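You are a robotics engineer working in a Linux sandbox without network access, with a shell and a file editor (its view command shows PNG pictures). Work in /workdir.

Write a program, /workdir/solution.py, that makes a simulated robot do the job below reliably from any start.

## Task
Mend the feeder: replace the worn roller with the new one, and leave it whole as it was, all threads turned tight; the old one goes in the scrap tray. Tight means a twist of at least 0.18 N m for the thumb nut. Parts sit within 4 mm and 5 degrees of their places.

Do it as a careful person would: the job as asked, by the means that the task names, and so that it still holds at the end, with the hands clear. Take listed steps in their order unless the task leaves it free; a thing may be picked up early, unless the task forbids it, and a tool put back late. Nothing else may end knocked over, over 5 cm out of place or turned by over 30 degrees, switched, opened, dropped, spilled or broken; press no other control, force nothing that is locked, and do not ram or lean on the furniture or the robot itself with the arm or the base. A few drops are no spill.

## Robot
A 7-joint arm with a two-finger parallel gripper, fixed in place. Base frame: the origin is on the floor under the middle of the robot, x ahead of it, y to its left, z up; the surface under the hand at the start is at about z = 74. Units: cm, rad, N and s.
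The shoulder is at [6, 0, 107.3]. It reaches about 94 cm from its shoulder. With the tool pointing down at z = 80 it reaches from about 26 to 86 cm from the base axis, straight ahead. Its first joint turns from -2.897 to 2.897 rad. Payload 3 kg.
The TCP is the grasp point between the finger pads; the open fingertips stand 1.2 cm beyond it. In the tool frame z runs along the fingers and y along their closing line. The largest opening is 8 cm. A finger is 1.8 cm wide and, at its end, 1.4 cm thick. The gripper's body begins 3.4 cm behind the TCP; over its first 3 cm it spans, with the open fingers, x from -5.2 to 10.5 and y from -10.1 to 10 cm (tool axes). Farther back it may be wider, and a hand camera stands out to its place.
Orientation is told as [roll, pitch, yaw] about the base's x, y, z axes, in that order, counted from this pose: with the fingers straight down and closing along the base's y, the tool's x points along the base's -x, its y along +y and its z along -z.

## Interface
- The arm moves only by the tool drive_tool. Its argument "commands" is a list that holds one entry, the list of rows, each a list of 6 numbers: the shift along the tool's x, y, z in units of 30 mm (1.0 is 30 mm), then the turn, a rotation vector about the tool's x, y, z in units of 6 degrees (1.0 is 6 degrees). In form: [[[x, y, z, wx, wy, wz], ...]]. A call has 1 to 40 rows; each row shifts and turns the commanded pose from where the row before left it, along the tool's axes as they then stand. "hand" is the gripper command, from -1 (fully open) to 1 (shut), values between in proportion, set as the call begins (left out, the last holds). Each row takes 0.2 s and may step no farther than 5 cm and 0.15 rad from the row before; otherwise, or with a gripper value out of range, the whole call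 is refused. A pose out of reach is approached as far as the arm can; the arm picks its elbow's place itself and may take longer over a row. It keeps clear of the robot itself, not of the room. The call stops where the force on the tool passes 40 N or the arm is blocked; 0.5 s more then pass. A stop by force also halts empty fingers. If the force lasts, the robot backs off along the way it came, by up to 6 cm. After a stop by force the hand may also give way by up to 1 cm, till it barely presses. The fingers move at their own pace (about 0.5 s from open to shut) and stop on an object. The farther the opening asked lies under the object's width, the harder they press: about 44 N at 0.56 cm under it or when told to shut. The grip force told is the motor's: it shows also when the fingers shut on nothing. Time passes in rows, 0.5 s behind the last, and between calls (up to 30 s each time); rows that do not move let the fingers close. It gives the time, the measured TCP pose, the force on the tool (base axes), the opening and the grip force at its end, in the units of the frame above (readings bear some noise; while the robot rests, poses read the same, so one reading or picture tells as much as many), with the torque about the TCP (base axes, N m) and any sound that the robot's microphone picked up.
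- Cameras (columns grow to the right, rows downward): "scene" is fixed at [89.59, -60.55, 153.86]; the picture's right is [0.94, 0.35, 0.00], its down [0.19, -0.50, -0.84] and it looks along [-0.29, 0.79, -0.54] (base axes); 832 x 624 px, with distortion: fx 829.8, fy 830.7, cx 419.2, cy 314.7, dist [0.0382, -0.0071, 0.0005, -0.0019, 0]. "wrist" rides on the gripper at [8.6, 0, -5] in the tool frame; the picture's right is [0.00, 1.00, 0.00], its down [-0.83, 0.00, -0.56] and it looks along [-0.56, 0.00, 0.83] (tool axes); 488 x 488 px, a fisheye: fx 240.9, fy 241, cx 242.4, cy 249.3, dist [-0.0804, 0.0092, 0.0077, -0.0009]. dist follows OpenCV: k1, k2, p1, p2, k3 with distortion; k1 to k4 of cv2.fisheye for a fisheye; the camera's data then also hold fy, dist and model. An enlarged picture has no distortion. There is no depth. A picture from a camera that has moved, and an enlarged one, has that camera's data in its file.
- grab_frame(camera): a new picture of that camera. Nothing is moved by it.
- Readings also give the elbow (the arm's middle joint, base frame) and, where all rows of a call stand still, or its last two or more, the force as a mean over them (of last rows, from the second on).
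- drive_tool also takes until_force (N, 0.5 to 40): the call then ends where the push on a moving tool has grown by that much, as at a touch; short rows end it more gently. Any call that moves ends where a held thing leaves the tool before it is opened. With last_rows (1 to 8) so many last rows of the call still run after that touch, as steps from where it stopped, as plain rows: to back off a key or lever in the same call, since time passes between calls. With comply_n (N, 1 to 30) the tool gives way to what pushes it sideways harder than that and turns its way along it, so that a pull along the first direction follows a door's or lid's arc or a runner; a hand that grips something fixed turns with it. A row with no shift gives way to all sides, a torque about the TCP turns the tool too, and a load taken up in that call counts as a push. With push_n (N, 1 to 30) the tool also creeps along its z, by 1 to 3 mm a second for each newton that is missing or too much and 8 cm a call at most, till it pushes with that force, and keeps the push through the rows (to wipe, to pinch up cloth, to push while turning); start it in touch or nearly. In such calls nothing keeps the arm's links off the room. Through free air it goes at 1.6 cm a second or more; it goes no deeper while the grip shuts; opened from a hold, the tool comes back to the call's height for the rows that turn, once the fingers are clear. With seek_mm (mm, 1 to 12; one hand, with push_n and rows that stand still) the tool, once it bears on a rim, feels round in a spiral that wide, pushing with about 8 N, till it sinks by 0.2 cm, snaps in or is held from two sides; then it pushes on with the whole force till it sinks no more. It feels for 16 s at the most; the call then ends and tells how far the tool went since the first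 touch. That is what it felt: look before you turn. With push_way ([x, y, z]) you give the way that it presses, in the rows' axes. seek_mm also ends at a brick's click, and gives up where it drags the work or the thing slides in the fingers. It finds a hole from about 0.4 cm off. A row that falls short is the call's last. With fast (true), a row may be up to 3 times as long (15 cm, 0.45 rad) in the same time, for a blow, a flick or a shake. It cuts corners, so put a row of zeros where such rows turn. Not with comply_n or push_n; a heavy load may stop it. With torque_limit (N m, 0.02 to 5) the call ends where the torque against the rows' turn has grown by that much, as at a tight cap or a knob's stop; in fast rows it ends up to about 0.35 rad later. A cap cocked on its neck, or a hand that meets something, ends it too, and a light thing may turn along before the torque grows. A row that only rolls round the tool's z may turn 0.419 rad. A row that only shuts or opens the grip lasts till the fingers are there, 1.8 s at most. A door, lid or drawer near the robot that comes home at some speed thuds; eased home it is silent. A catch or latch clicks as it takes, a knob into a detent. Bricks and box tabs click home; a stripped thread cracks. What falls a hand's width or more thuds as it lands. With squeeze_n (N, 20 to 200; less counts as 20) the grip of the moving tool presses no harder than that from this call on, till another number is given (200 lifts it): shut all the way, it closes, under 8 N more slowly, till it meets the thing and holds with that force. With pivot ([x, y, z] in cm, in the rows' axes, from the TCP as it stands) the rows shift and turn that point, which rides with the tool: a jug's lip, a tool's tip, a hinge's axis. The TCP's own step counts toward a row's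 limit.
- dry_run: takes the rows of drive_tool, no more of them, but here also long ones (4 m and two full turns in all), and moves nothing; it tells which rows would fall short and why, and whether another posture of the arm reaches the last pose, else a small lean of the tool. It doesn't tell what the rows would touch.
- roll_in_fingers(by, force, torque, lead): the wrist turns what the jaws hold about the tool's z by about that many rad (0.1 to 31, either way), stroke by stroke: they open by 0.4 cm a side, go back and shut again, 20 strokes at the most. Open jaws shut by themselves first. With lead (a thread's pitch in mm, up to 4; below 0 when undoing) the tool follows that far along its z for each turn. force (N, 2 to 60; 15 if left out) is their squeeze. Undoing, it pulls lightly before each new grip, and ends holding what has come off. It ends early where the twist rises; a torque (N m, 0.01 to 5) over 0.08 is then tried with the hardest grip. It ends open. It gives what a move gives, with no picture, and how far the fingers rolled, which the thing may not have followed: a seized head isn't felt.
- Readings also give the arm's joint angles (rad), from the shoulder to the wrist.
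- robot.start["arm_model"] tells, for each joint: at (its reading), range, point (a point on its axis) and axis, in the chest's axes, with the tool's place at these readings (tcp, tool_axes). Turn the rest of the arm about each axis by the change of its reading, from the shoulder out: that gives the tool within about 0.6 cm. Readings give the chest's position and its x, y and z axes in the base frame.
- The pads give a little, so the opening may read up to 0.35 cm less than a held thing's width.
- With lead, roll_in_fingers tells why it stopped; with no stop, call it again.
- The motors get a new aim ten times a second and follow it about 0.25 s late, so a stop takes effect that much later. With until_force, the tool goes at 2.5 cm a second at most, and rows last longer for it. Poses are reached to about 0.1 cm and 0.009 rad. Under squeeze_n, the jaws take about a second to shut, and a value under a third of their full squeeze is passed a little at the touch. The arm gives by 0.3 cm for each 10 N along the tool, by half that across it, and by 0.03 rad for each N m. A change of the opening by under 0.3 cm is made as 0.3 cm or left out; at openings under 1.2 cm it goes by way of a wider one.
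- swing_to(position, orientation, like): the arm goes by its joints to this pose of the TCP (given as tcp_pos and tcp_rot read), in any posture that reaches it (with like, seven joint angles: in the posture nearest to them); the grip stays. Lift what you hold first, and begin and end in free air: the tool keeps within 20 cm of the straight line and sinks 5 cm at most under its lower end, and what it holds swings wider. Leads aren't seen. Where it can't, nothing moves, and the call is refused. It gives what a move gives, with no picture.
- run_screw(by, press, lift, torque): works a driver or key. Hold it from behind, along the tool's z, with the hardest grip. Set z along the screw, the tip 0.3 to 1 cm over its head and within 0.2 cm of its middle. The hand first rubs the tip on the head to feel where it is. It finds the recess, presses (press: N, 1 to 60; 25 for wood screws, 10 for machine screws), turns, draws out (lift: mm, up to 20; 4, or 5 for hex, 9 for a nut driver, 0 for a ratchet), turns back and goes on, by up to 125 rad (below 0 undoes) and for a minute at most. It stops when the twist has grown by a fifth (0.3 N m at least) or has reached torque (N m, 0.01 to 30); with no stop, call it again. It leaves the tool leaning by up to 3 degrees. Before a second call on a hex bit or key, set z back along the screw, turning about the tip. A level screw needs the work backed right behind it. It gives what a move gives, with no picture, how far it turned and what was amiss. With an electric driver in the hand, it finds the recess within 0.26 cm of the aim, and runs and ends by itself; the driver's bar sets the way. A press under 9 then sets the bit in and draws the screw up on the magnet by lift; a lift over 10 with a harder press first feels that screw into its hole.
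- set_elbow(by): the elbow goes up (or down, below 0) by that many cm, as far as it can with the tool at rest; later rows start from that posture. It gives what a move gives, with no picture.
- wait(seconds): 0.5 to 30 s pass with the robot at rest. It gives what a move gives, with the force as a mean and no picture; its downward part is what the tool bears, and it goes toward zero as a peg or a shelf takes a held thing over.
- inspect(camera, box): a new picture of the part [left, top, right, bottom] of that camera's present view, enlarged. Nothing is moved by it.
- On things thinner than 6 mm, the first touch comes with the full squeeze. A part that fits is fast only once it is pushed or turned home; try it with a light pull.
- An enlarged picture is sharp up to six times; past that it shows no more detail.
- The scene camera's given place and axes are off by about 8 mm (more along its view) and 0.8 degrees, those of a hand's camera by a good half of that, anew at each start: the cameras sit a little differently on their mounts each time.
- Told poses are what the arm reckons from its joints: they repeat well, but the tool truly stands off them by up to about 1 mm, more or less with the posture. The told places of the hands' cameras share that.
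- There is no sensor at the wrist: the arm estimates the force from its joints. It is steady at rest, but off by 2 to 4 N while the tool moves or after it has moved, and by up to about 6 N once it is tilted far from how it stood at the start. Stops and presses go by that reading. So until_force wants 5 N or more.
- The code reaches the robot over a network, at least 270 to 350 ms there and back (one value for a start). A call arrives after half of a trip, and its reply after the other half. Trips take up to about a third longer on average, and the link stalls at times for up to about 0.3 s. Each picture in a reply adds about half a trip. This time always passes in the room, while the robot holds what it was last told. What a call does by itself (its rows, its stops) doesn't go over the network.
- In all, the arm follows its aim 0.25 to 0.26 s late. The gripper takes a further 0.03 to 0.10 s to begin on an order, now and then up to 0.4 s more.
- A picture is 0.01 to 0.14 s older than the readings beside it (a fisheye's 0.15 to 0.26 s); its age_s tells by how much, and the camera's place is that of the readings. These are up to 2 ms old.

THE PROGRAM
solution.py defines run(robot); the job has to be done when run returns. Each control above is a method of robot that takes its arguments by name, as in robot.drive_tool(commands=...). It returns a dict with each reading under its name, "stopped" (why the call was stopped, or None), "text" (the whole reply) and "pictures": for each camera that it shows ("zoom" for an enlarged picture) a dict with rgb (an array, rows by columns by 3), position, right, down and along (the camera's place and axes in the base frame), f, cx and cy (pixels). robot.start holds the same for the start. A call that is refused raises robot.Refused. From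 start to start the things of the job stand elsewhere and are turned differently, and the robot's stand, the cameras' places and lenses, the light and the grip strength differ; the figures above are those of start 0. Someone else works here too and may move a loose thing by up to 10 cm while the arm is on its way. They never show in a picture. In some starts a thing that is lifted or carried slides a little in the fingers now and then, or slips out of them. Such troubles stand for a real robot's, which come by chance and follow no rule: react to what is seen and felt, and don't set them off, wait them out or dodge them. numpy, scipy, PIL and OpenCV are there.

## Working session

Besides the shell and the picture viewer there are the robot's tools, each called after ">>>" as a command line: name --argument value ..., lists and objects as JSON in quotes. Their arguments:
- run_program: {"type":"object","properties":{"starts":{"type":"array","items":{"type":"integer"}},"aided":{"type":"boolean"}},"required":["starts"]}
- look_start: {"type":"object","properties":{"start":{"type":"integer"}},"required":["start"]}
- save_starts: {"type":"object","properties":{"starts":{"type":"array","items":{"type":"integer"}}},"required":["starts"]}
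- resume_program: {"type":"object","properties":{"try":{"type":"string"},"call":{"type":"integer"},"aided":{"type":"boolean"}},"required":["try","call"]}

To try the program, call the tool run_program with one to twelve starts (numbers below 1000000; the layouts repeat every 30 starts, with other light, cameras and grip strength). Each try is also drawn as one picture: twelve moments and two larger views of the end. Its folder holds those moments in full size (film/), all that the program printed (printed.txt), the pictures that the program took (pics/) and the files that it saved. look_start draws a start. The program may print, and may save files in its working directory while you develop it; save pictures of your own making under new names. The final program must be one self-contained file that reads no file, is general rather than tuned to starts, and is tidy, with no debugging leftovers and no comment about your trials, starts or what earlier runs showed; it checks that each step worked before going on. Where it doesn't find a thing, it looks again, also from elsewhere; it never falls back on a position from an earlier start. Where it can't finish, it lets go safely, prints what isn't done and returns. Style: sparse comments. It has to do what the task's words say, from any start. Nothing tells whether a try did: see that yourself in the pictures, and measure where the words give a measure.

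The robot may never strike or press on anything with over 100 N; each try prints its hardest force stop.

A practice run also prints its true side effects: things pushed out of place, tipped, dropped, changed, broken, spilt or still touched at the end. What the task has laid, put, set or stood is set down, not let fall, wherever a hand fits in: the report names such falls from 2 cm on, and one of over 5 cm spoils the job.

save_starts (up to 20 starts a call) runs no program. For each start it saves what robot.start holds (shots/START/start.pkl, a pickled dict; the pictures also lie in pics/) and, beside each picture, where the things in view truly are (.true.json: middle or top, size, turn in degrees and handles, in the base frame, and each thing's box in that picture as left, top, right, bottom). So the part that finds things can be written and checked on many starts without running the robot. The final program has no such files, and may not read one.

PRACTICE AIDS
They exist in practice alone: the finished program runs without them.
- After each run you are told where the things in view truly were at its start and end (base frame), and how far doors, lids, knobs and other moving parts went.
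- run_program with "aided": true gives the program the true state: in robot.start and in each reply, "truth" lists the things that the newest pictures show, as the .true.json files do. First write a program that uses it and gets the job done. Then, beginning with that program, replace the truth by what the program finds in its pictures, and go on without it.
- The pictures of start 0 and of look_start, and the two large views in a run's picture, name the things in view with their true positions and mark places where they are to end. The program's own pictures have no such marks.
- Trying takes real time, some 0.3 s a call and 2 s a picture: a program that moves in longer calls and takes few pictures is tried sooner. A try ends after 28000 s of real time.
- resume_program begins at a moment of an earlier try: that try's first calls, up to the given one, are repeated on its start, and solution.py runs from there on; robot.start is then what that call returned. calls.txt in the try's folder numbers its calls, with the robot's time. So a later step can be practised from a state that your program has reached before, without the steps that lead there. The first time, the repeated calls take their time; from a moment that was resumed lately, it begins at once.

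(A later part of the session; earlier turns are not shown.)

```bash
cd /workdir; cat src/5_plan.py dev/debug.py
```

```text
# ---------------------------------------------------------------- grasps

Grasp = namedtuple("Grasp", "cost tool size opening")
RELEASE = 0.7


def hold(at, yaw=0, pitch=0, rise=0.0):
    """The tool in a thing's frame; a positive pitch raises the camera."""
    return pose(at, UP * rad(yaw)) @ pose(turn=(np.pi, 0, 0)) @ backed(pose(turn=(0, rad(pitch), 0)), rise)


def with_openings(size, holds):
    return sorted((Grasp(cost + extra, tool, size, min(size + room, 8.0))
                   for cost, tool in holds for extra, room in ((0, 2.4), (0.4, 1.2), (0.8, 0.7))),
                  key=lambda grasp: grasp.cost)


ROLLER_GRASPS = with_openings(4.0, [
    (abs(x) / 2 + abs(pitch - 6) / 10 + yaw / 360 + rise, hold((x, 0, 0), yaw, pitch, rise))
    for x in (0, -1.3, 1.3, -2.4, 2.4) for yaw in (0, 180) for pitch in (6, 15, 24, 32, -6, -15, -24)
    for rise in (0.3, 0.6)
]) + [Grasp(9.0, hold((0, 0, 0), yaw, 0, 1.9), 6.8, 7.8) for yaw in (90, -90)]
GRASPS = {
    "nut": with_openings(3.1, [(abs(pitch) / 10, hold((0, 0, 0.5), 0, pitch, abs(pitch) / 100))
                               for pitch in (0, 12, -12, 24, -24)]),
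    "bar": with_openings(1.8, [(abs(x) + abs(pitch) / 10 + yaw / 90, hold((x, 0, 1.9), yaw, pitch))
                               for x in (0, -2, 2) for yaw in (0, 180) for pitch in (0, 12, -12)]),
    "new roller": ROLLER_GRASPS,
    "worn roller": ROLLER_GRASPS,
}


def guises(name, T):
    """The poses that a round thing at T can as well be said to have, each with a cost."""
    if name == "bar":
        return [(0.0, T)]
    if name == "nut":
        return [(0.0, T @ pose(turn=UP * rad(yaw))) for yaw in range(0, 360, 15)]
    level = T @ pose(turn=(np.arctan2(-T[2, 1], T[2, 2]), 0, 0))
    return [(abs(roll - 7) / 10, level @ pose(turn=(rad(roll), 0, 0)))
            for roll in (0, 7, -7, 14, -14, 20, -20, 24, -24, 28, -28, 32, -32, 42, -42)]


@lru_cache(None)
def hand_skin(width):
    """Points on the hand; all but the fingers are grown by a margin."""
    palm, *fingers = hand_parts(width)
    grown = [Part(part.corners + 0.2 * np.sign(part.corners - part.middle)) for part in (palm, *WRIST_PARTS)]
    return np.vstack([part.skin(0.7) for part in fingers] + [part.skin(1.0) for part in grown])


@lru_cache(None)
def thing_skin(name):
    return np.vstack([part.skin(0.8) for part in MODELS[name] if part.solid])


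def best_stance(arm, name, places, grasp, things, budget=np.inf):
    """The cheapest way to have the grasp on the thing at one of the places: cost, tool and the thing's pose."""
    options = []
    for cost, place in places:
        for extra, T in guises(name, place):
            tool = T @ grasp.tool
            turn = 0.05 * abs(posture(tool)[6])
            options.append((cost + extra + turn + max(arm.strain(tool), arm.strain(backed(tool, 5))), tool, T))
    best = (budget, None, None)
    skin = hand_skin(round(grasp.opening, 1))
    for cost, tool, T in sorted(options, key=lambda option: option[0]):
        if cost >= best[0]:
            break
        room = np.inf
        for at in (tool, backed(tool, 2), backed(tool, 5), raised(tool, 2), raised(tool, 5)):
            if room > 0.08:
                room = min(room, room_for(carry(at, skin), things, 0.8))
        cost += 3 * ramp(room, 0.7, 0.08) ** 2
        if room > 0.08 and cost < best[0]:
            best = (cost, tool, T)
    return best


def best_release(arm, name, goals, grasp, things):
    return best_stance(arm, name, goals, grasp._replace(opening=grasp.size + RELEASE), things, 9.0)


def best_grasp(arm, name, start, goals, things):
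    """The grasp that suits both the start and, if any can, one of the goals; with the tool's pose for it."""
    least, best = np.inf, None
    for grasp in GRASPS[name]:
        if grasp.cost >= least:
            break
        if clearance(hand_skin(round(grasp.opening, 1)), [(SOLIDS[name], inv(grasp.tool))], 0.2) < 0.1:
            continue
        cost, tool, _ = best_stance(arm, name, [(grasp.cost, start)], grasp, things, least)
        if tool is None:
            continue
        cost += best_release(arm, name, goals, grasp, things)[0] if goals else 0
        if cost < least:
            least, best = cost, (grasp, tool)
    return best




# ==== DEBUG (dev only)
import pickle as _pk, time as _tm, traceback as _tb, builtins as _bi
_LOG=open('log.txt','w'); _J={}; _N=[0]; _TR={}
np.set_printoptions(suppress=True,linewidth=220,precision=2)
def _log(*a):
    _LOG.write(' '.join(str(x) for x in a)+'\n'); _LOG.flush()
def _rel(T):
    F=_J['j'].places.get('feeder',np.eye(4)); E=inv(F)@T
    return f"{E[:3,3]} x{E[:3,0]} z{E[:3,2]}"
def _rt(T):
    F=_J['j'].places.get('feeder',np.eye(4)); p=posture(T)
    return f"{(inv(F)@T)[:3,3]} lean {np.degrees(norm(p[3:6])):.0f} w {p[6]:.2f}"
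class _Rob:
    def __init__(s,r): s.r=r; s.start=r.start; s.Refused=r.Refused; s.n=0
    def __getattr__(s,name):
        f=getattr(s.r,name)
        def g(**k):
            s.n+=1; r=f(**k)
            for t in r.get('truth',[]): _TR[t['name']]=t
            if name=='grab_frame':
                j=_J['j']; _N[0]=s.n
                _pk.dump(dict(pictures=r['pictures'],mount=j.mount.copy(),pose=j.arm.pose,width=j.arm.width,places=dict(j.places),held=j.held,grasp=None if j.grasp is None else tuple(j.grasp),truth=r.get('truth',[])),open(f'v{s.n:03d}.pkl','wb'))
                _log(f'  #{s.n} pic',k['camera'])
            else:
                T=pose(r["tcp_pos"], Rotation.from_euler("xyz", r["tcp_rot"]).as_rotvec()) @ DOWN
                o={a:b for a,b in k.items() if a!='commands'}
                extra=[l for l in r['text'].splitlines() if l.startswith(('sound','stops so','fingers rolled','heard'))]
                _log(f"  #{s.n} t{r['time_s']} {name[:5]} {len(k['commands'][0]) if 'commands' in k else ''} {o} -> {_rt(T)} F{r['contact_force']} Mz {r['moment'][2]} w{r['gripper_width']} g{r['grasp_force']} {(r['stopped'] or '')[:90]} {extra}")
            return r
        return g
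def _wrap(cls,name,show=None):
    f=getattr(cls,name)
    def g(self,*a,**k):
        _log(f'{name}',*[x for x in a if isinstance(x,str)]) if show is None else None
        r=f(self,*a,**k)
        if show: _log(f'{name}',show(self,r,*a))
        return r
    setattr(cls,name,g)
for _n in 'survey pick park bring set_down insert unscrew take_off scrap refit screw_on withdraw find lift let_go'.split(): _wrap(Job,_n)
_fit=fit; _LAST={}
def fit(*a,**k):
    r=_fit(*a,**k); _LAST['fit']=r; _LAST.setdefault('all',[]).append(round(float(r[1]),2)); return r
def _shares():
    a=_LAST['all']; return f"{a[0]} best {max(a)} of {len(a)}"
_feel=Job.feel
def _f(s,v): _LAST['all']=[]; return _feel(s,v)
Job.feel=_f
_res=resemblance
def resemblance(view,name,T,things):
    r=_res(view,name,T,things); _log(f'    resemblance {name} {r:.2f} lastshare {_LAST["fit"][1]:.2f} at {_rel(T)}'); return r
_wrap(Job,'calibrate',lambda s,r,*a:f"share {r:.2f} F {s.places['feeder'][:3,3]} {np.degrees(heading(s.places['feeder'])):.2f} mount {s.mount[:3,3]} {np.degrees(turn_of(s.mount))}")
_wrap(Job,'spot',lambda s,r,n,*a:f"{n} {r} {_rel(s.places[n]) if r else ''}")
_wrap(Job,'feel',lambda s,r,*a:f"{s.held} share {_shares()} tool-in-thing {s.grasp.tool[:3,3]} z{s.grasp.tool[:3,2]} at {_rel(s.places[s.held])}")
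_wrap(Job,'is_seated',lambda s,r,n,*a:f"{n} {r} share {_LAST['fit'][1]:.2f} {_rel(_LAST['fit'][0])} truth {_TR.get({'nut':'thumb nut','bar':'pressure bar'}.get(n,n))}")
_wrap(Job,'is_tight',lambda s,r,*a:f"{r}")
_bg=best_grasp
def best_grasp(arm,name,*a):
    t=_tm.time(); r=_bg(arm,name,*a)
    _log('plan',name,None if r is None else f"cost {r[0].cost:.1f} at {r[0].tool[:3,3]} x {r[0].tool[:3,0]} open {r[0].opening:.1f} tool {_rt(r[1])}",f'{_tm.time()-t:.1f}s'); return r
_init=Job.__init__
def _i(s,r): _J['j']=s; _init(s,r)
Job.__init__=_i
def print(*a): _bi.print(*a); _log('PRINT',*a)
_run=run
def run(robot):
    try: _run(_Rob(robot))
    except Exception: _log(_tb.format_exc()); raise
```

```bash
cd /workdir; cat src/6_job.py
```

```text
# ---------------------------------------------------------------- the job

PITCH = 0.125
THREAD = 0.8
TIGHT = 0.28

# Where the hand looks from, in the feeder's frame: x, y, height and yaw in degrees.
OVERVIEW = (-4, -5, 37, 90)
CLOSE_VIEWS = [(0, 1, 20, 90), (-8, 0, 19, 35), (0, 0, 17, 180), (STUD_X, 0, 14, 225), (STUD_X, 0, 14, 45),
               (STUD_X, 0, 13, 135)]
LOOKOUTS = [OVERVIEW, (-22, -2, 32, 90), (22, -2, 32, 90), (0, -22, 30, 90), (0, -8, 30, 180), (0, -8, 30, 10)]

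# For each seat: how far the part sinks once it is lined up, and the shifts and turns to try if it lands on an edge.
RING = [(0.18 * k * np.cos(a), 0.18 * k * np.sin(a), 0) for k in (1, 2) for a in rad(np.arange(0, 360, 60 / k))]
SEATING = {
    "new roller": (4.4, [(0, 0, 0), (0.25, 0, 0), (-0.25, 0, 0), (0, 0.3, 0), (0, -0.3, 0)]),
    "bar": (2.6, [(0, 0, 0), (0, 0, 0.02), (0, 0, -0.02), *RING[:6]]),
    "nut": (0.5, [(0, 0, 0), *RING]),
}


class Job:
    def __init__(self, robot):
        self.robot = robot
        self.arm = Arm(robot)
        self.mount = np.eye(4)
        self.places = {}
        self.fitted = {"nut", "bar", "worn roller"}
        self.overview = None
        self.held = None
        self.grasp = None

    # ---- seeing

    def things(self, *without):
        return [(SOLIDS[name], T) for name, T in self.places.items() if name not in without]

    def seat(self, name):
        return self.places["feeder"] @ SEATS[name]

    def look(self):
        picture = self.robot.grab_frame(camera="wrist")["pictures"]["wrist"]
        return View(picture, self.mount, [(hand_parts(round(self.arm.width, 1)), self.arm.pose)])

    def lookout(self, x, y, height, yaw, feeder=None):
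        feeder = self.places["feeder"] if feeder is None else feeder
        tool = upright(carry(feeder, (x, y, height)), heading(feeder) + rad(yaw))
        while self.arm.stretch(tool) > WRIST_REACH - 1:
            tool = shifted(tool, -unit(tool[:3, 3] * (1, 1, 0)))
        return tool

    def sight_feeder(self):
        """A rough pose of the feeder from the scene camera or, failing that, from the hand's."""
        for turn in (None, None, 0, 45, 90, -45):
            if turn is None:
                view = View(self.robot.grab_frame(camera="scene")["pictures"]["scene"])
            else:
                self.arm.move(upright(carry(pose(turn=UP * rad(turn)), (50, 0, BENCH + 40)), rad(turn)))
                view = self.look()
            for score, T in candidates(view, "feeder", WHOLE_FEEDER, count=5)[:2]:
                if score > LOOKS["feeder"][4]:
                    yield T

    def survey(self):
        """Find the feeder, calibrate the hand's camera on it, and find what lies around."""
        for rough in self.sight_feeder():
            self.arm.move(self.lookout(*OVERVIEW, rough))
            self.overview = self.look()
            found = candidates(self.overview, "feeder", WHOLE_FEEDER, count=3)
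            if found and found[0][0] > LOOKS["feeder"][4]:
                break
        else:
            raise Trouble("the feeder was not found")
        views = [self.overview]
        self.mount[:] = np.eye(4)
        self.calibrate(views, found[0][1], (8, 5, 3))
        self.find_board(views)
        for spot in CLOSE_VIEWS:
            self.travel(self.lookout(*spot))
            views.append(self.look())
            self.calibrate(views, self.places["feeder"], (12, 8, 5, 3))
        if self.calibrate(views, self.places["feeder"], (5, 3, 2, 2)) < 0.5:
            raise Trouble("the feeder could not be measured")
        self.find_board(views[:3])
        for name in ("tray", "new roller", "cradle"):
            if not self.spot(name, self.overview) and name != "cradle":
                self.find(name)

    def calibrate(self, views, guess, reaches):
        self.places["feeder"], share = fit(views, WHOLE_FEEDER, guess, LYING, reaches, calibrate=True)
        for name in self.fitted:
            self.places[name] = self.seat(name)
        return share

    def find_board(self, views):
        score, guess = board_guess(views[:1], self.places["feeder"])
        if score > 0.25:
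            self.places["board"] = fit(views, MODELS["board"], guess, LYING, others=self.things("board"))[0]

    def spot(self, name, view, within=np.inf):
        known = self.places.get(name)
        if known is not None:
            T, share = fit([view], MODELS[name], known, LYING, others=self.things(name))
            if share > 0.5 and resemblance(view, name, T, self.things(name)) > 0.5:
                self.places[name] = T
                return True
        T = locate(view, name, self.things(name), None if known is None else known[:3, 3], within)
        if T is None:
            return False
        if name == "bar" and known is not None and T[:3, 0] @ known[:3, 0] < 0:
            T = T @ pose(turn=UP * np.pi)
        self.places[name] = T
        return True

    def find(self, name):
        """Look for a loose thing from here and, if need be, from all round."""
        view = self.look()
        if self.is_seated(name, view):
            self.places[name] = self.seat(name)
            self.fitted.add(name)
            return
        if self.spot(name, view, 20):
            return
        for spot in LOOKOUTS:
            self.travel(self.lookout(*spot))
            if self.spot(name, self.look()):
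                return
        raise Trouble(f"the {name} was not found")

    def watch(self, view):
        """Notice things that somebody has moved."""
        for name in ("tray", "cradle", "new roller"):
            if name in self.places and name != self.held and name not in self.fitted:
                shown = view.sees(carry(self.places[name], thing_skin(name)), self.things(name)).mean()
                if shown > 0.9 and resemblance(view, name, self.places[name], self.things(name)) < 0.5:
                    self.spot(name, view, 15)

    def is_seated(self, name, view):
        if name not in SEATS or gap(self.places.get(name, np.eye(4)), self.seat(name)) > 9:
            return False
        seat = self.seat(name)
        T, share = fit([view], MODELS[name], seat, (0.5, 0.5, 0.5, 0.003, 0.05, 0.05), others=self.things(name), axes=seat)
        return share > 0.4 and gap(T, seat) < 0.35 and norm(turn_of(inv(seat) @ T)) < rad(4)

    # ---- moving

    def passable(self, route):
        skin = hand_skin(round(self.arm.width, 1))
        if self.held:
            skin = np.vstack([skin, carry(inv(self.grasp.tool), thing_skin(self.held))])
        things = self.things(self.held)
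        stops = [self.arm.pose, *route]
        for a, b in zip(stops, stops[1:]):
            sideways = norm((a - b)[:2, 3]) > 1 or norm(turn_of(inv(a) @ b)) > 0.1
            needed = 1.5 if sideways else min(room_for(carry(T, skin), things, 1.5) for T in (a, b)) - 0.3
            for tool in way(a, b, 2.0, self.arm.wrist if a is stops[0] else None):
                if self.arm.stretch(tool) > WRIST_REACH + 0.3 or room_for(carry(tool, skin), things, 1.5) < needed:
                    return False
        return True

    def travel(self, tool, tolerance=0.5):
        ends = (self.arm.pose, tool)
        routes = [[tool]] + [[*[raised(T, max(BENCH + height - T[2, 3], 0)) for T in ends], tool]
                             for height in (10, 13.5, 17, 22, 30)]
        route = next((route for route in routes if self.passable(route)), None)
        if route is None:
            raise Trouble("there is no free way for the hand")
        for stop in route[:-1]:
            if gap(stop, self.arm.pose) > 0.3 and gap(stop, tool) > 0.3:
                self.move(stop)
        self.move(tool, tolerance)

    def move(self, tool, tolerance=0.5):
        try:
            self.arm.move(tool, 2.5 if self.held else 4.0, tolerance)
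        finally:
            self.check_grip()

    def ease(self, tool, force=8.0, step=0.4):
        reached = self.arm.ease(tool, force, step)
        self.check_grip()
        return reached

    # ---- holding

    def check_grip(self):
        if self.held:
            name = self.held
            if abs(self.arm.width - self.grasp.size) > 0.45:
                self.held = None
                raise Trouble(f"the {name} slipped out of the fingers")
            self.places[name] = self.arm.pose @ inv(self.grasp.tool)

    def feel(self, view):
        """Measure how the held thing sits in the fingers now."""
        name, tool = self.held, self.arm.pose

        def settle(x, z, pitch):
            guess = tool @ pose((x, 0, z), (0, pitch, 0)) @ inv(self.grasp.tool)
            return fit([view], MODELS[name], guess, IN_HAND, (12, 8, 5, 3, 2, 2), self.things(name), tool)

        T, share = settle(0, 0, 0)
        if share < 0.55:
            T, share = max((settle(*slid) for slid in grid((0, -0.7, 0.7), (0, 0.7), rad([0, -12, 12]))),
                           key=lambda result: result[1])
        if share > 0.35:
            self.grasp = self.grasp._replace(tool=inv(T) @ tool)
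            self.places[name] = T

    def pick(self, name, goals=()):
        """Take a thing with a grasp that also suits the goals."""
        for looks in range(5):
            plan = best_grasp(self.arm, name, self.places[name], goals, self.things(name))
            if plan is None:
                raise Trouble(f"the hand cannot get at the {name}")
            grasp, tool = plan
            hover = backed(tool, 5)
            if looks and gap(hover, self.arm.pose) < 1.5 and angle(hover[:3, 0], self.arm.pose[:3, 0]) < 0.3:
                break
            self.travel(hover)
            self.arm.open(grasp.opening)
            if name in self.fitted:
                break
            self.find(name)
        self.arm.open(grasp.opening)
        self.travel(hover, 0.12)
        self.ease(tool)
        if gap(self.arm.pose, tool) < 0.35:
            self.arm.shut()
        if abs(self.arm.width - grasp.size) > 0.3:
            self.let_go(grasp.opening)
            raise Trouble(f"the {name} was missed")
        self.lift(name, grasp)

    def lift(self, name, grasp):
        self.held, self.grasp = name, grasp
        self.fitted.discard(name)
        if not self.ease(raised(self.arm.pose, 5), 18, 0.5):
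            raise Trouble(f"the {name} is caught")
        self.feel(self.look())

    def let_go(self, opening):
        self.arm.open(opening)
        self.held = None
        self.ease(backed(self.arm.pose, 5), 12, 0.5)

    def bring(self, goals, height):
        """Carry the held thing to above the best of the goals; returns that goal, or None if the grasp suits none."""
        for looks in range(4):
            _, tool, goal = best_release(self.arm, self.held, goals(), self.grasp, self.things(self.held))
            if tool is None:
                return None
            if looks and gap(raised(tool, height), self.arm.pose) < 1.5:
                break
            self.travel(raised(tool, height))
            view = self.look()
            self.feel(view)
            self.watch(view)
        return goal

    def set_down(self, goal):
        name = self.held
        self.travel(raised(goal @ self.grasp.tool, 2.0), 0.2)
        self.ease(raised(goal @ self.grasp.tool, -1.0), 7, 0.3)
        if self.places[name][2, 3] > goal[2, 3] + 0.6:
            self.ease(raised(self.arm.pose, 4), 15)
            raise Trouble(f"something is in the way of the {name}")
        self.let_go(self.grasp.size + RELEASE)
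        self.places[name] = goal

    def free_places(self):
        """Bare stretches of the bench in front of the feeder for the held thing."""
        name, view, places = self.held, self.overview, []
        home = self.seat(name)[:2, 3]
        for x, y in grid(span(24, 3), np.arange(-23.0, -8.0, 2.0)):
            T = self.places["feeder"] @ pose((x, y, 0)) @ RESTS[name][0]
            points = carry(T, thing_skin(name)[::5])
            room = clearance(points, self.things(name), 6.0)
            ground = view.project(points * (1, 1, 0) + UP * BENCH)
            bare = view.read(view.map("bench"), ground[None]).mean()
            if room > 2.0:
                places.append((norm(T[:2, 3] - home) / 15 + 3 * ramp(room, 6, 2) + 4 * ramp(bare, 0.9, 0.5), T))
        return sorted(places, key=lambda place: place[0])[:12]

    def park(self):
        goal = self.bring(self.free_places, 5)
        if goal is None:
            raise Trouble(f"there is no room for the {self.held}")
        self.set_down(goal)

    def fetch(self, name, goals, height):
        """Get a thing to above one of its goals, with a fresh grasp by way of the bench where needed."""
        for _ in range(3):
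            if self.held != name:
                self.pick(name, goals())
            goal = self.bring(goals, height)
            if goal is not None:
                return goal
            self.park()
        raise Trouble(f"no grasp on the {name} suits its place")

    # ---- the steps

    def nut_grasp(self, height):
        """The tool on the stud's axis, as it is turned now, to hold the nut that far above its seat."""
        return upright(raised(self.seat("nut"), height + 0.5)[:3, 3], heading(self.arm.pose @ DOWN))

    def unscrew(self):
        self.arm.open(4.8)
        self.travel(self.lookout(*CLOSE_VIEWS[-1]), 0.12)
        self.ease(self.nut_grasp(0))
        turned = 0.0
        while turned < 12 * 2 * np.pi:
            turned += self.arm.roll(-4 * np.pi, -10 * PITCH, 1.0)
            if self.arm.width < 3.5:
                grasp = GRASPS["nut"][0]
                return self.lift("nut", grasp)
            self.move(self.nut_grasp(min(PITCH * turned / (2 * np.pi), THREAD)), 0.15)
        self.let_go(4.8)
        raise Trouble("the nut does not come off")

    def take_off(self, name):
        if name == "nut" and name in self.fitted:
            self.unscrew()
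        elif name in self.fitted:
            self.pick(name)
        elif self.held != name:
            self.find(name)
            return self.take_off(name) if name in self.fitted else None
        self.park()

    def tray_places(self):
        return [(norm((x, y)) / 2, self.places["tray"] @ pose((x, y, 2.4), UP * yaw) @ pose((-0.5, 0, 0)))
                for x in (0, -1, 1) for y in (0, -1, 1) for yaw in (0, np.pi)]

    def scrap(self):
        name = "worn roller"
        if name not in self.fitted and self.held != name:
            self.find(name)
        self.set_down(self.fetch(name, self.tray_places, 6))

    def insert(self, name, height=0.0):
        """Lower a part onto its seat, or that far above it, and let it go."""
        depth, misses = SEATING[name]
        seat = raised(self.seat(name), height)
        goal = self.fetch(name, lambda: [(0.0, seat)], depth + 1.5)
        for x, y, turn in misses:
            aim = shifted(spun(goal, turn), self.places["feeder"][:3, :3] @ (x, y, 0))
            self.move(raised(aim @ self.grasp.tool, depth + 0.4), 0.07)
            self.ease(raised(aim @ self.grasp.tool, -0.3), 10, 0.25)
            self.feel(self.look())
            if self.places[name][2, 3] < seat[2, 3] + 0.25:
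                self.let_go(self.grasp.size + RELEASE)
                self.places[name] = seat
                self.fitted.add(name)
                return
            self.ease(raised(self.arm.pose, seat[2, 3] + depth + 0.5 - self.places[name][2, 3]), 18)
        self.park()
        raise Trouble(f"the {name} does not go into its place")

    def refit(self, name):
        if name not in self.fitted:
            self.insert(name)
        if not self.is_seated(name, self.look()):
            raise Trouble(f"the {name} does not sit right")

    def is_tight(self):
        """Turn the nut on in small steps with the hardest grip and read the twist."""
        slack = self.arm.twist
        self.arm.shut()
        for _ in range(40):
            self.arm.go(self.arm.aim @ pose(turn=UP * 0.03))
            self.arm.rest()
            if self.arm.twist - slack > TIGHT:
                break
        tight = self.arm.twist - slack > TIGHT
        self.arm.open(4.8)
        return tight

    def screw_on(self):
        if "nut" not in self.fitted:
            self.insert("nut", THREAD - 0.1)
        self.arm.open(4.8)
        self.travel(self.lookout(*CLOSE_VIEWS[-1]), 0.12)
        height = THREAD - 0.1
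        self.ease(self.nut_grasp(height))
        for _ in range(6):
            height = max(height - PITCH * self.arm.roll(4 * np.pi, 10 * PITCH, 0.3) / (2 * np.pi), 0)
            done = self.arm.stopped or height == 0
            self.move(self.nut_grasp(height), 0.15)
            if done:
                self.move(upright(self.nut_grasp(0)[:3, 3], heading(self.places["feeder"]) + rad(135)), 0.1)
                if self.is_tight():
                    break
        else:
            self.let_go(4.8)
            raise Trouble("the nut does not get tight")
        self.let_go(4.8)
        self.places["nut"] = self.seat("nut")
        if not self.is_seated("nut", self.look()):
            raise Trouble("the nut is not down on the bar")

    def withdraw(self):
        """Set down what is still held and take the hand away."""
        if self.held:
            self.park()
        if "feeder" in self.places:
            self.travel(self.lookout(*OVERVIEW))


def run(robot):
    job = Job(robot)
    steps = [
        ("find the parts", job.survey),
        ("take the thumb nut off", lambda: job.take_off("nut")),
        ("take the pressure bar off", lambda: job.take_off("bar")),
        ("lay the worn roller in the scrap tray", job.scrap),
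        ("fit the new roller", lambda: job.refit("new roller")),
        ("put the pressure bar back", lambda: job.refit("bar")),
        ("screw the thumb nut on tight", job.screw_on),
    ]
    setbacks = 0
    while steps and setbacks < 6:
        try:
            steps[0][1]()
            steps, setbacks = steps[1:], 0
        except (Trouble, robot.Refused) as trouble:
            print(f"Trying to {steps[0][0]}: {trouble}.")
            setbacks += 1
    try:
        job.withdraw()
    except (Trouble, robot.Refused) as trouble:
        print(f"Withdrawing: {trouble}.")
    print("Not done: " + "; ".join(text for text, _ in steps) + "." if steps else "The feeder is mended.")
```

```bash
cd /workdir; cut -c1-260 runs/019_start10/log.txt | head -150
```

```text
survey
  #1 pic scene
  #2 t5.6 drive 16 {} -> [ 64.62   0.05 111.03] lean 0 w -0.79 F[0.6, 2.7, -0.7] Mz -0.02 w8.01 g0.0  []
  #3 pic wrist
calibrate share 0.70 F [71.48 -4.7  74.  ] -89.81 mount [-0.03 -0.29  0.57] [-0.09  0.08  0.05]
  #4 t9.6 drive 5 {} -> [ 0.03  1.   20.05] lean 0 w -0.71 F[1.4, 0.7, 0.0] Mz 0.15 w8.01 g0.2  []
  #5 pic wrist
calibrate share 0.73 F [71.4 -4.6 74. ] -89.73 mount [-0.05 -0.29  0.45] [-0.02  0.26  0.14]
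  #6 t13.2 drive 10 {} -> [-8.05  0.02 19.09] lean 0 w -1.79 F[1.1, -0.9, 0.0] Mz -0.09 w8.01 g0.1  []
  #7 pic wrist
calibrate share 0.73 F [71.56 -5.13 74.  ] -90.00 mount [-0.61 -0.19  0.54] [-0.09  0.23  0.38]
  #8 t19.4 drive 22 {} -> [-0.03  0.04 17.07] lean 0 w 0.86 F[1.5, 1.7, 0.0] Mz 0.12 w8.01 g0.0  []
  #9 pic wrist
calibrate share 0.79 F [71.55 -5.12 74.  ] -90.08 mount [-0.62 -0.18  0.53] [-0.06  0.26  0.41]
  #10 t23.5 drive 9 {} -> [ 8.82  0.01 13.99] lean 0 w 1.76 F[0.0, 0.1, -1.0] Mz 0.02 w8.01 g0.0  []
  #11 pic wrist
calibrate share 0.78 F [71.55 -5.12 74.  ] -89.98 mount [-0.63 -0.16  0.52] [-0.02  0.3   0.3 ]
  #12 t30.8 drive 25 {} -> [ 8.79 -0.07 13.95] lean 0 w -1.38 F[1.5, 0.3, 0.2] Mz -0.05 w8.01 g0.1  []
  #13 pic wrist
calibrate share 0.77 F [71.55 -5.12 74.  ] -89.98 mount [-0.62 -0.16  0.53] [-0.02  0.27  0.33]
  #14 t36.5 drive 13 {} -> [ 8.84  0.01 12.89] lean 0 w 0.19 F[0.7, 0.5, 0.2] Mz -0.1 w8.01 g0.1  []
  #15 pic wrist
calibrate share 0.78 F [71.55 -5.12 74.  ] -90.01 mount [-0.63 -0.17  0.53] [-0.05  0.26  0.37]
calibrate share 0.77 F [71.55 -5.12 74.  ] -90.01 mount [-0.63 -0.16  0.53] [-0.03  0.26  0.36]
    resemblance tray 1.00 lastshare 0.69 at [27.01  4.38  0.  ] x[-0.98 -0.21 -0.  ] z[-0. -0.  1.]
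spot tray True [27.01  4.38  0.  ] x[-0.98 -0.21 -0.  ] z[-0. -0.  1.]
    resemblance new roller 0.79 lastshare 0.80 at [-30.19  16.65   2.  ] x[1.   0.07 0.  ] z[-0. -0.  1.]
    resemblance new roller 0.44 lastshare 0.00 at [-30.54  41.46   2.  ] x[-0.41  0.91  0.  ] z[-0. -0.  1.]
    resemblance new roller 0.36 lastshare 0.06 at [-64.56   0.45   2.  ] x[-0.35 -0.93 -0.  ] z[-0. -0.  1.]
spot new roller True [-30.19  16.65   2.  ] x[1.   0.07 0.  ] z[-0. -0.  1.]
    resemblance cradle 1.00 lastshare 0.94 at [-16.39  -8.6   -0.  ] x[-0.98  0.18 -0.  ] z[-0. -0.  1.]
    resemblance cradle 0.78 lastshare 0.50 at [-67.58  -3.75  -0.  ] x[-1.   -0.07 -0.  ] z[-0. -0.  1.]
    resemblance cradle 0.73 lastshare 0.56 at [-34.64  40.37   0.  ] x[-1.  0. -0.] z[-0. -0.  1.]
spot cradle True [-16.39  -8.6   -0.  ] x[-0.98  0.18 -0.  ] z[-0. -0.  1.]
take_off nut
unscrew
  #16 t43.1 drive 4 {'hand': -0.19999999999999996} -> [ 8.83 -0.   12.88] lean 0 w 0.19 F[0.7, 0.4, 0.2] Mz -0.1 w4.79 g0.1  []
  #17 t44.1 drive 1 {} -> [ 8.83 -0.   12.88] lean 0 w 0.19 F[0.8, 0.4, 0.3] Mz -0.1 w4.79 g0.0  []
  #18 t45.1 drive 1 {} -> [ 8.82 -0.01 12.97] lean 0 w 0.19 F[1.0, 0.5, 0.5] Mz -0.1 w4.79 g0.1  []
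  #19 t47.7 drive 9 {'until_force': 8.0} -> [ 8.86 -0.02  9.67] lean 0 w 0.19 F[1.4, 0.2, 1.2] Mz -0.03 w4.79 g0.1  []
  #20 t110.8 roll_  {'by': -12.566370614359172, 'lead': -1.25, 'force': 40, 'torque': 1.0} -> [ 8.67 -0.05  9.92] lean 1 w 0.19 F[0.9, 0.9, -1.7] Mz -0.06 w4.76 g0.0  ['fingers rolled: -12.566']
  #21 t111.8 drive 1 {} -> [ 8.84 -0.07  9.95] lean 0 w 0.20 F[1.1, 1.1, -1.1] Mz -0.1 w4.76 g0.0  []
  #22 t176.0 roll_  {'by': -12.566370614359172, 'lead': -1.25, 'force': 40, 'torque': 1.0} -> [ 8.71 -0.08 10.31] lean 0 w 0.20 F[-0.1, 0.0, 0.2] Mz -0.08 w4.76 g0.0  ['fingers rolled: -12.566']
  #23 t177.0 drive 1 {} -> [ 8.79 -0.01 10.23] lean 0 w 0.20 F[-0.8, 0.3, -0.4] Mz -0.05 w4.76 g0.1  []
  #24 t241.9 roll_  {'by': -12.566370614359172, 'lead': -1.25, 'force': 40, 'torque': 1.0} -> [ 8.66 -0.03 10.51] lean 0 w 0.20 F[0.5, 0.5, -0.7] Mz 0.0 w4.76 g0.1  ['fingers rolled: -12.566']
  #25 t242.9 drive 1 {} -> [ 8.79 -0.03 10.37] lean 0 w 0.20 F[-0.1, 0.5, -0.2] Mz 0.0 w4.76 g0.1  []
  #26 t309.3 roll_  {'by': -12.566370614359172, 'lead': -1.25, 'force': 40, 'torque': 1.0} -> [ 8.65 -0.02 11.25] lean 1 w 0.16 F[0.9, 1.3, -1.5] Mz -0.04 w4.79 g0.0  ['fingers rolled: -12.566']
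  #27 t310.3 drive 1 {} -> [ 8.77 -0.02 10.55] lean 0 w 0.17 F[0.1, 1.9, 0.6] Mz -0.03 w4.79 g0.0  []
  #28 t375.9 roll_  {'by': -12.566370614359172, 'lead': -1.25, 'force': 40, 'torque': 1.0} -> [ 8.74 -0.14 11.56] lean 0 w 0.12 F[1.7, 1.3, 1.0] Mz -0.17 w4.79 g0.1  ['fingers rolled: -12.566']
  #29 t377.0 drive 1 {} -> [ 8.76 -0.01 10.51] lean 0 w 0.11 F[0.3, -0.7, 1.1] Mz -0.03 w4.79 g0.0  []
  #30 t442.7 roll_  {'by': -12.566370614359172, 'lead': -1.25, 'force': 40, 'torque': 1.0} -> [ 8.7  -0.07 11.43] lean 0 w 0.09 F[0.5, 0.4, 0.3] Mz -0.24 w4.83 g0.2  ['fingers rolled: -12.566']
  #31 t443.7 drive 1 {} -> [ 8.77  0.01 10.51] lean 0 w 0.09 F[-1.2, 1.9, -0.8] Mz -0.06 w4.83 g0.1  []
  #32 t510.0 roll_  {'by': -12.566370614359172, 'lead': -1.25, 'force': 40, 'torque': 1.0} -> [ 8.76 -0.16 11.28] lean 1 w 0.06 F[-0.3, 0.6, -1.1] Mz -0.05 w4.83 g0.1  ['fingers rolled: -12.566']
  #33 t511.0 drive 1 {} -> [ 8.75 -0.03 10.5 ] lean 0 w 0.06 F[0.1, 0.5, 0.1] Mz 0.06 w4.83 g0.1  []
let_go
  #34 t512.6 drive 4 {'hand': -0.19999999999999996} -> [ 8.74 -0.03 10.5 ] lean 0 w 0.06 F[0.0, 0.5, -0.2] Mz 0.06 w4.83 g0.0  []
  #35 t515.6 drive 11 {'until_force': 12} -> [ 8.82 -0.03 15.42] lean 0 w 0.06 F[-0.8, 1.6, -2.8] Mz 0.08 w4.83 g0.1  []
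PRINT Trying to take the thumb nut off: the nut does not come off.
take_off nut
unscrew
  #36 t517.2 drive 4 {'hand': -0.19999999999999996} -> [ 8.82 -0.02 15.42] lean 0 w 0.06 F[-1.0, 1.5, -2.9] Mz 0.06 w4.83 g0.0  []
  #37 t518.4 drive 2 {} -> [ 8.78  0.03 12.97] lean 0 w 0.20 F[-0.6, -0.2, -0.5] Mz -0.03 w4.83 g0.0  []
  #38 t521.0 drive 9 {'until_force': 8.0} -> [8.83 0.08 9.66] lean 0 w 0.19 F[0.5, 1.9, 1.7] Mz 0.09 w4.83 g0.1  []
  #39 t567.7 roll_  {'by': -12.566370614359172, 'lead': -1.25, 'force': 40, 'torque': 1.0} -> [ 8.6  -0.04  9.91] lean 0 w 0.63 F[0.0, -0.3, 0.4] Mz -0.01 w4.76 g0.0 it turns too hard, or the strokes slip, at about 0.66 N m ['fingers rolled: -6.161']
  #40 t568.7 drive 1 {} -> [ 8.77 -0.05  9.78] lean 0 w 0.64 F[-0.7, 0.4, 0.8] Mz -0.05 w4.76 g0.1  []
  #41 t641.4 roll_  {'by': -12.566370614359172, 'lead': -1.25, 'force': 40, 'torque': 1.0} -> [ 8.63 -0.12 10.7 ] lean 1 w 2.89 F[-0.6, 0.0, -0.2] Mz -0.01 w3.08 g28.3 it has come off its thread and is still held ['fingers rolled: -11.694']
lift nut
  #42 t644.4 drive 11 {'until_force': 18} -> [ 8.67 -0.14 15.63] lean 1 w 2.89 F[0.5, 1.2, -1.6] Mz -0.05 w3.08 g28.6  []
  #43 pic wrist
feel nut share 0.38 best 0.6 of 19 tool-in-thing [-0.    0.13  0.15] z[ 0.01 -0.   -1.  ] at [ 8.79 -0.09 15.48] x[-0.34  0.94 -0.  ] z[-0.01 -0.    1.  ]
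park
bring
PRINT Trying to take the thumb nut off: there is no room for the nut.
take_off nut
park
bring
PRINT Trying to take the thumb nut off: there is no room for the nut.
take_off nut
park
bring
PRINT Trying to take the thumb nut off: there is no room for the nut.
take_off nut
park
bring
PRINT Trying to take the thumb nut off: there is no room for the nut.
take_off nut
park
bring
PRINT Trying to take the thumb nut off: there is no room for the nut.
withdraw
park
bring
PRINT Withdrawing: there is no room for the nut.
PRINT Not done: take the thumb nut off; take the pressure bar off; lay the worn roller in the scrap tray; fit the new roller; put the pressure bar back; screw the thumb nut on tight.
```

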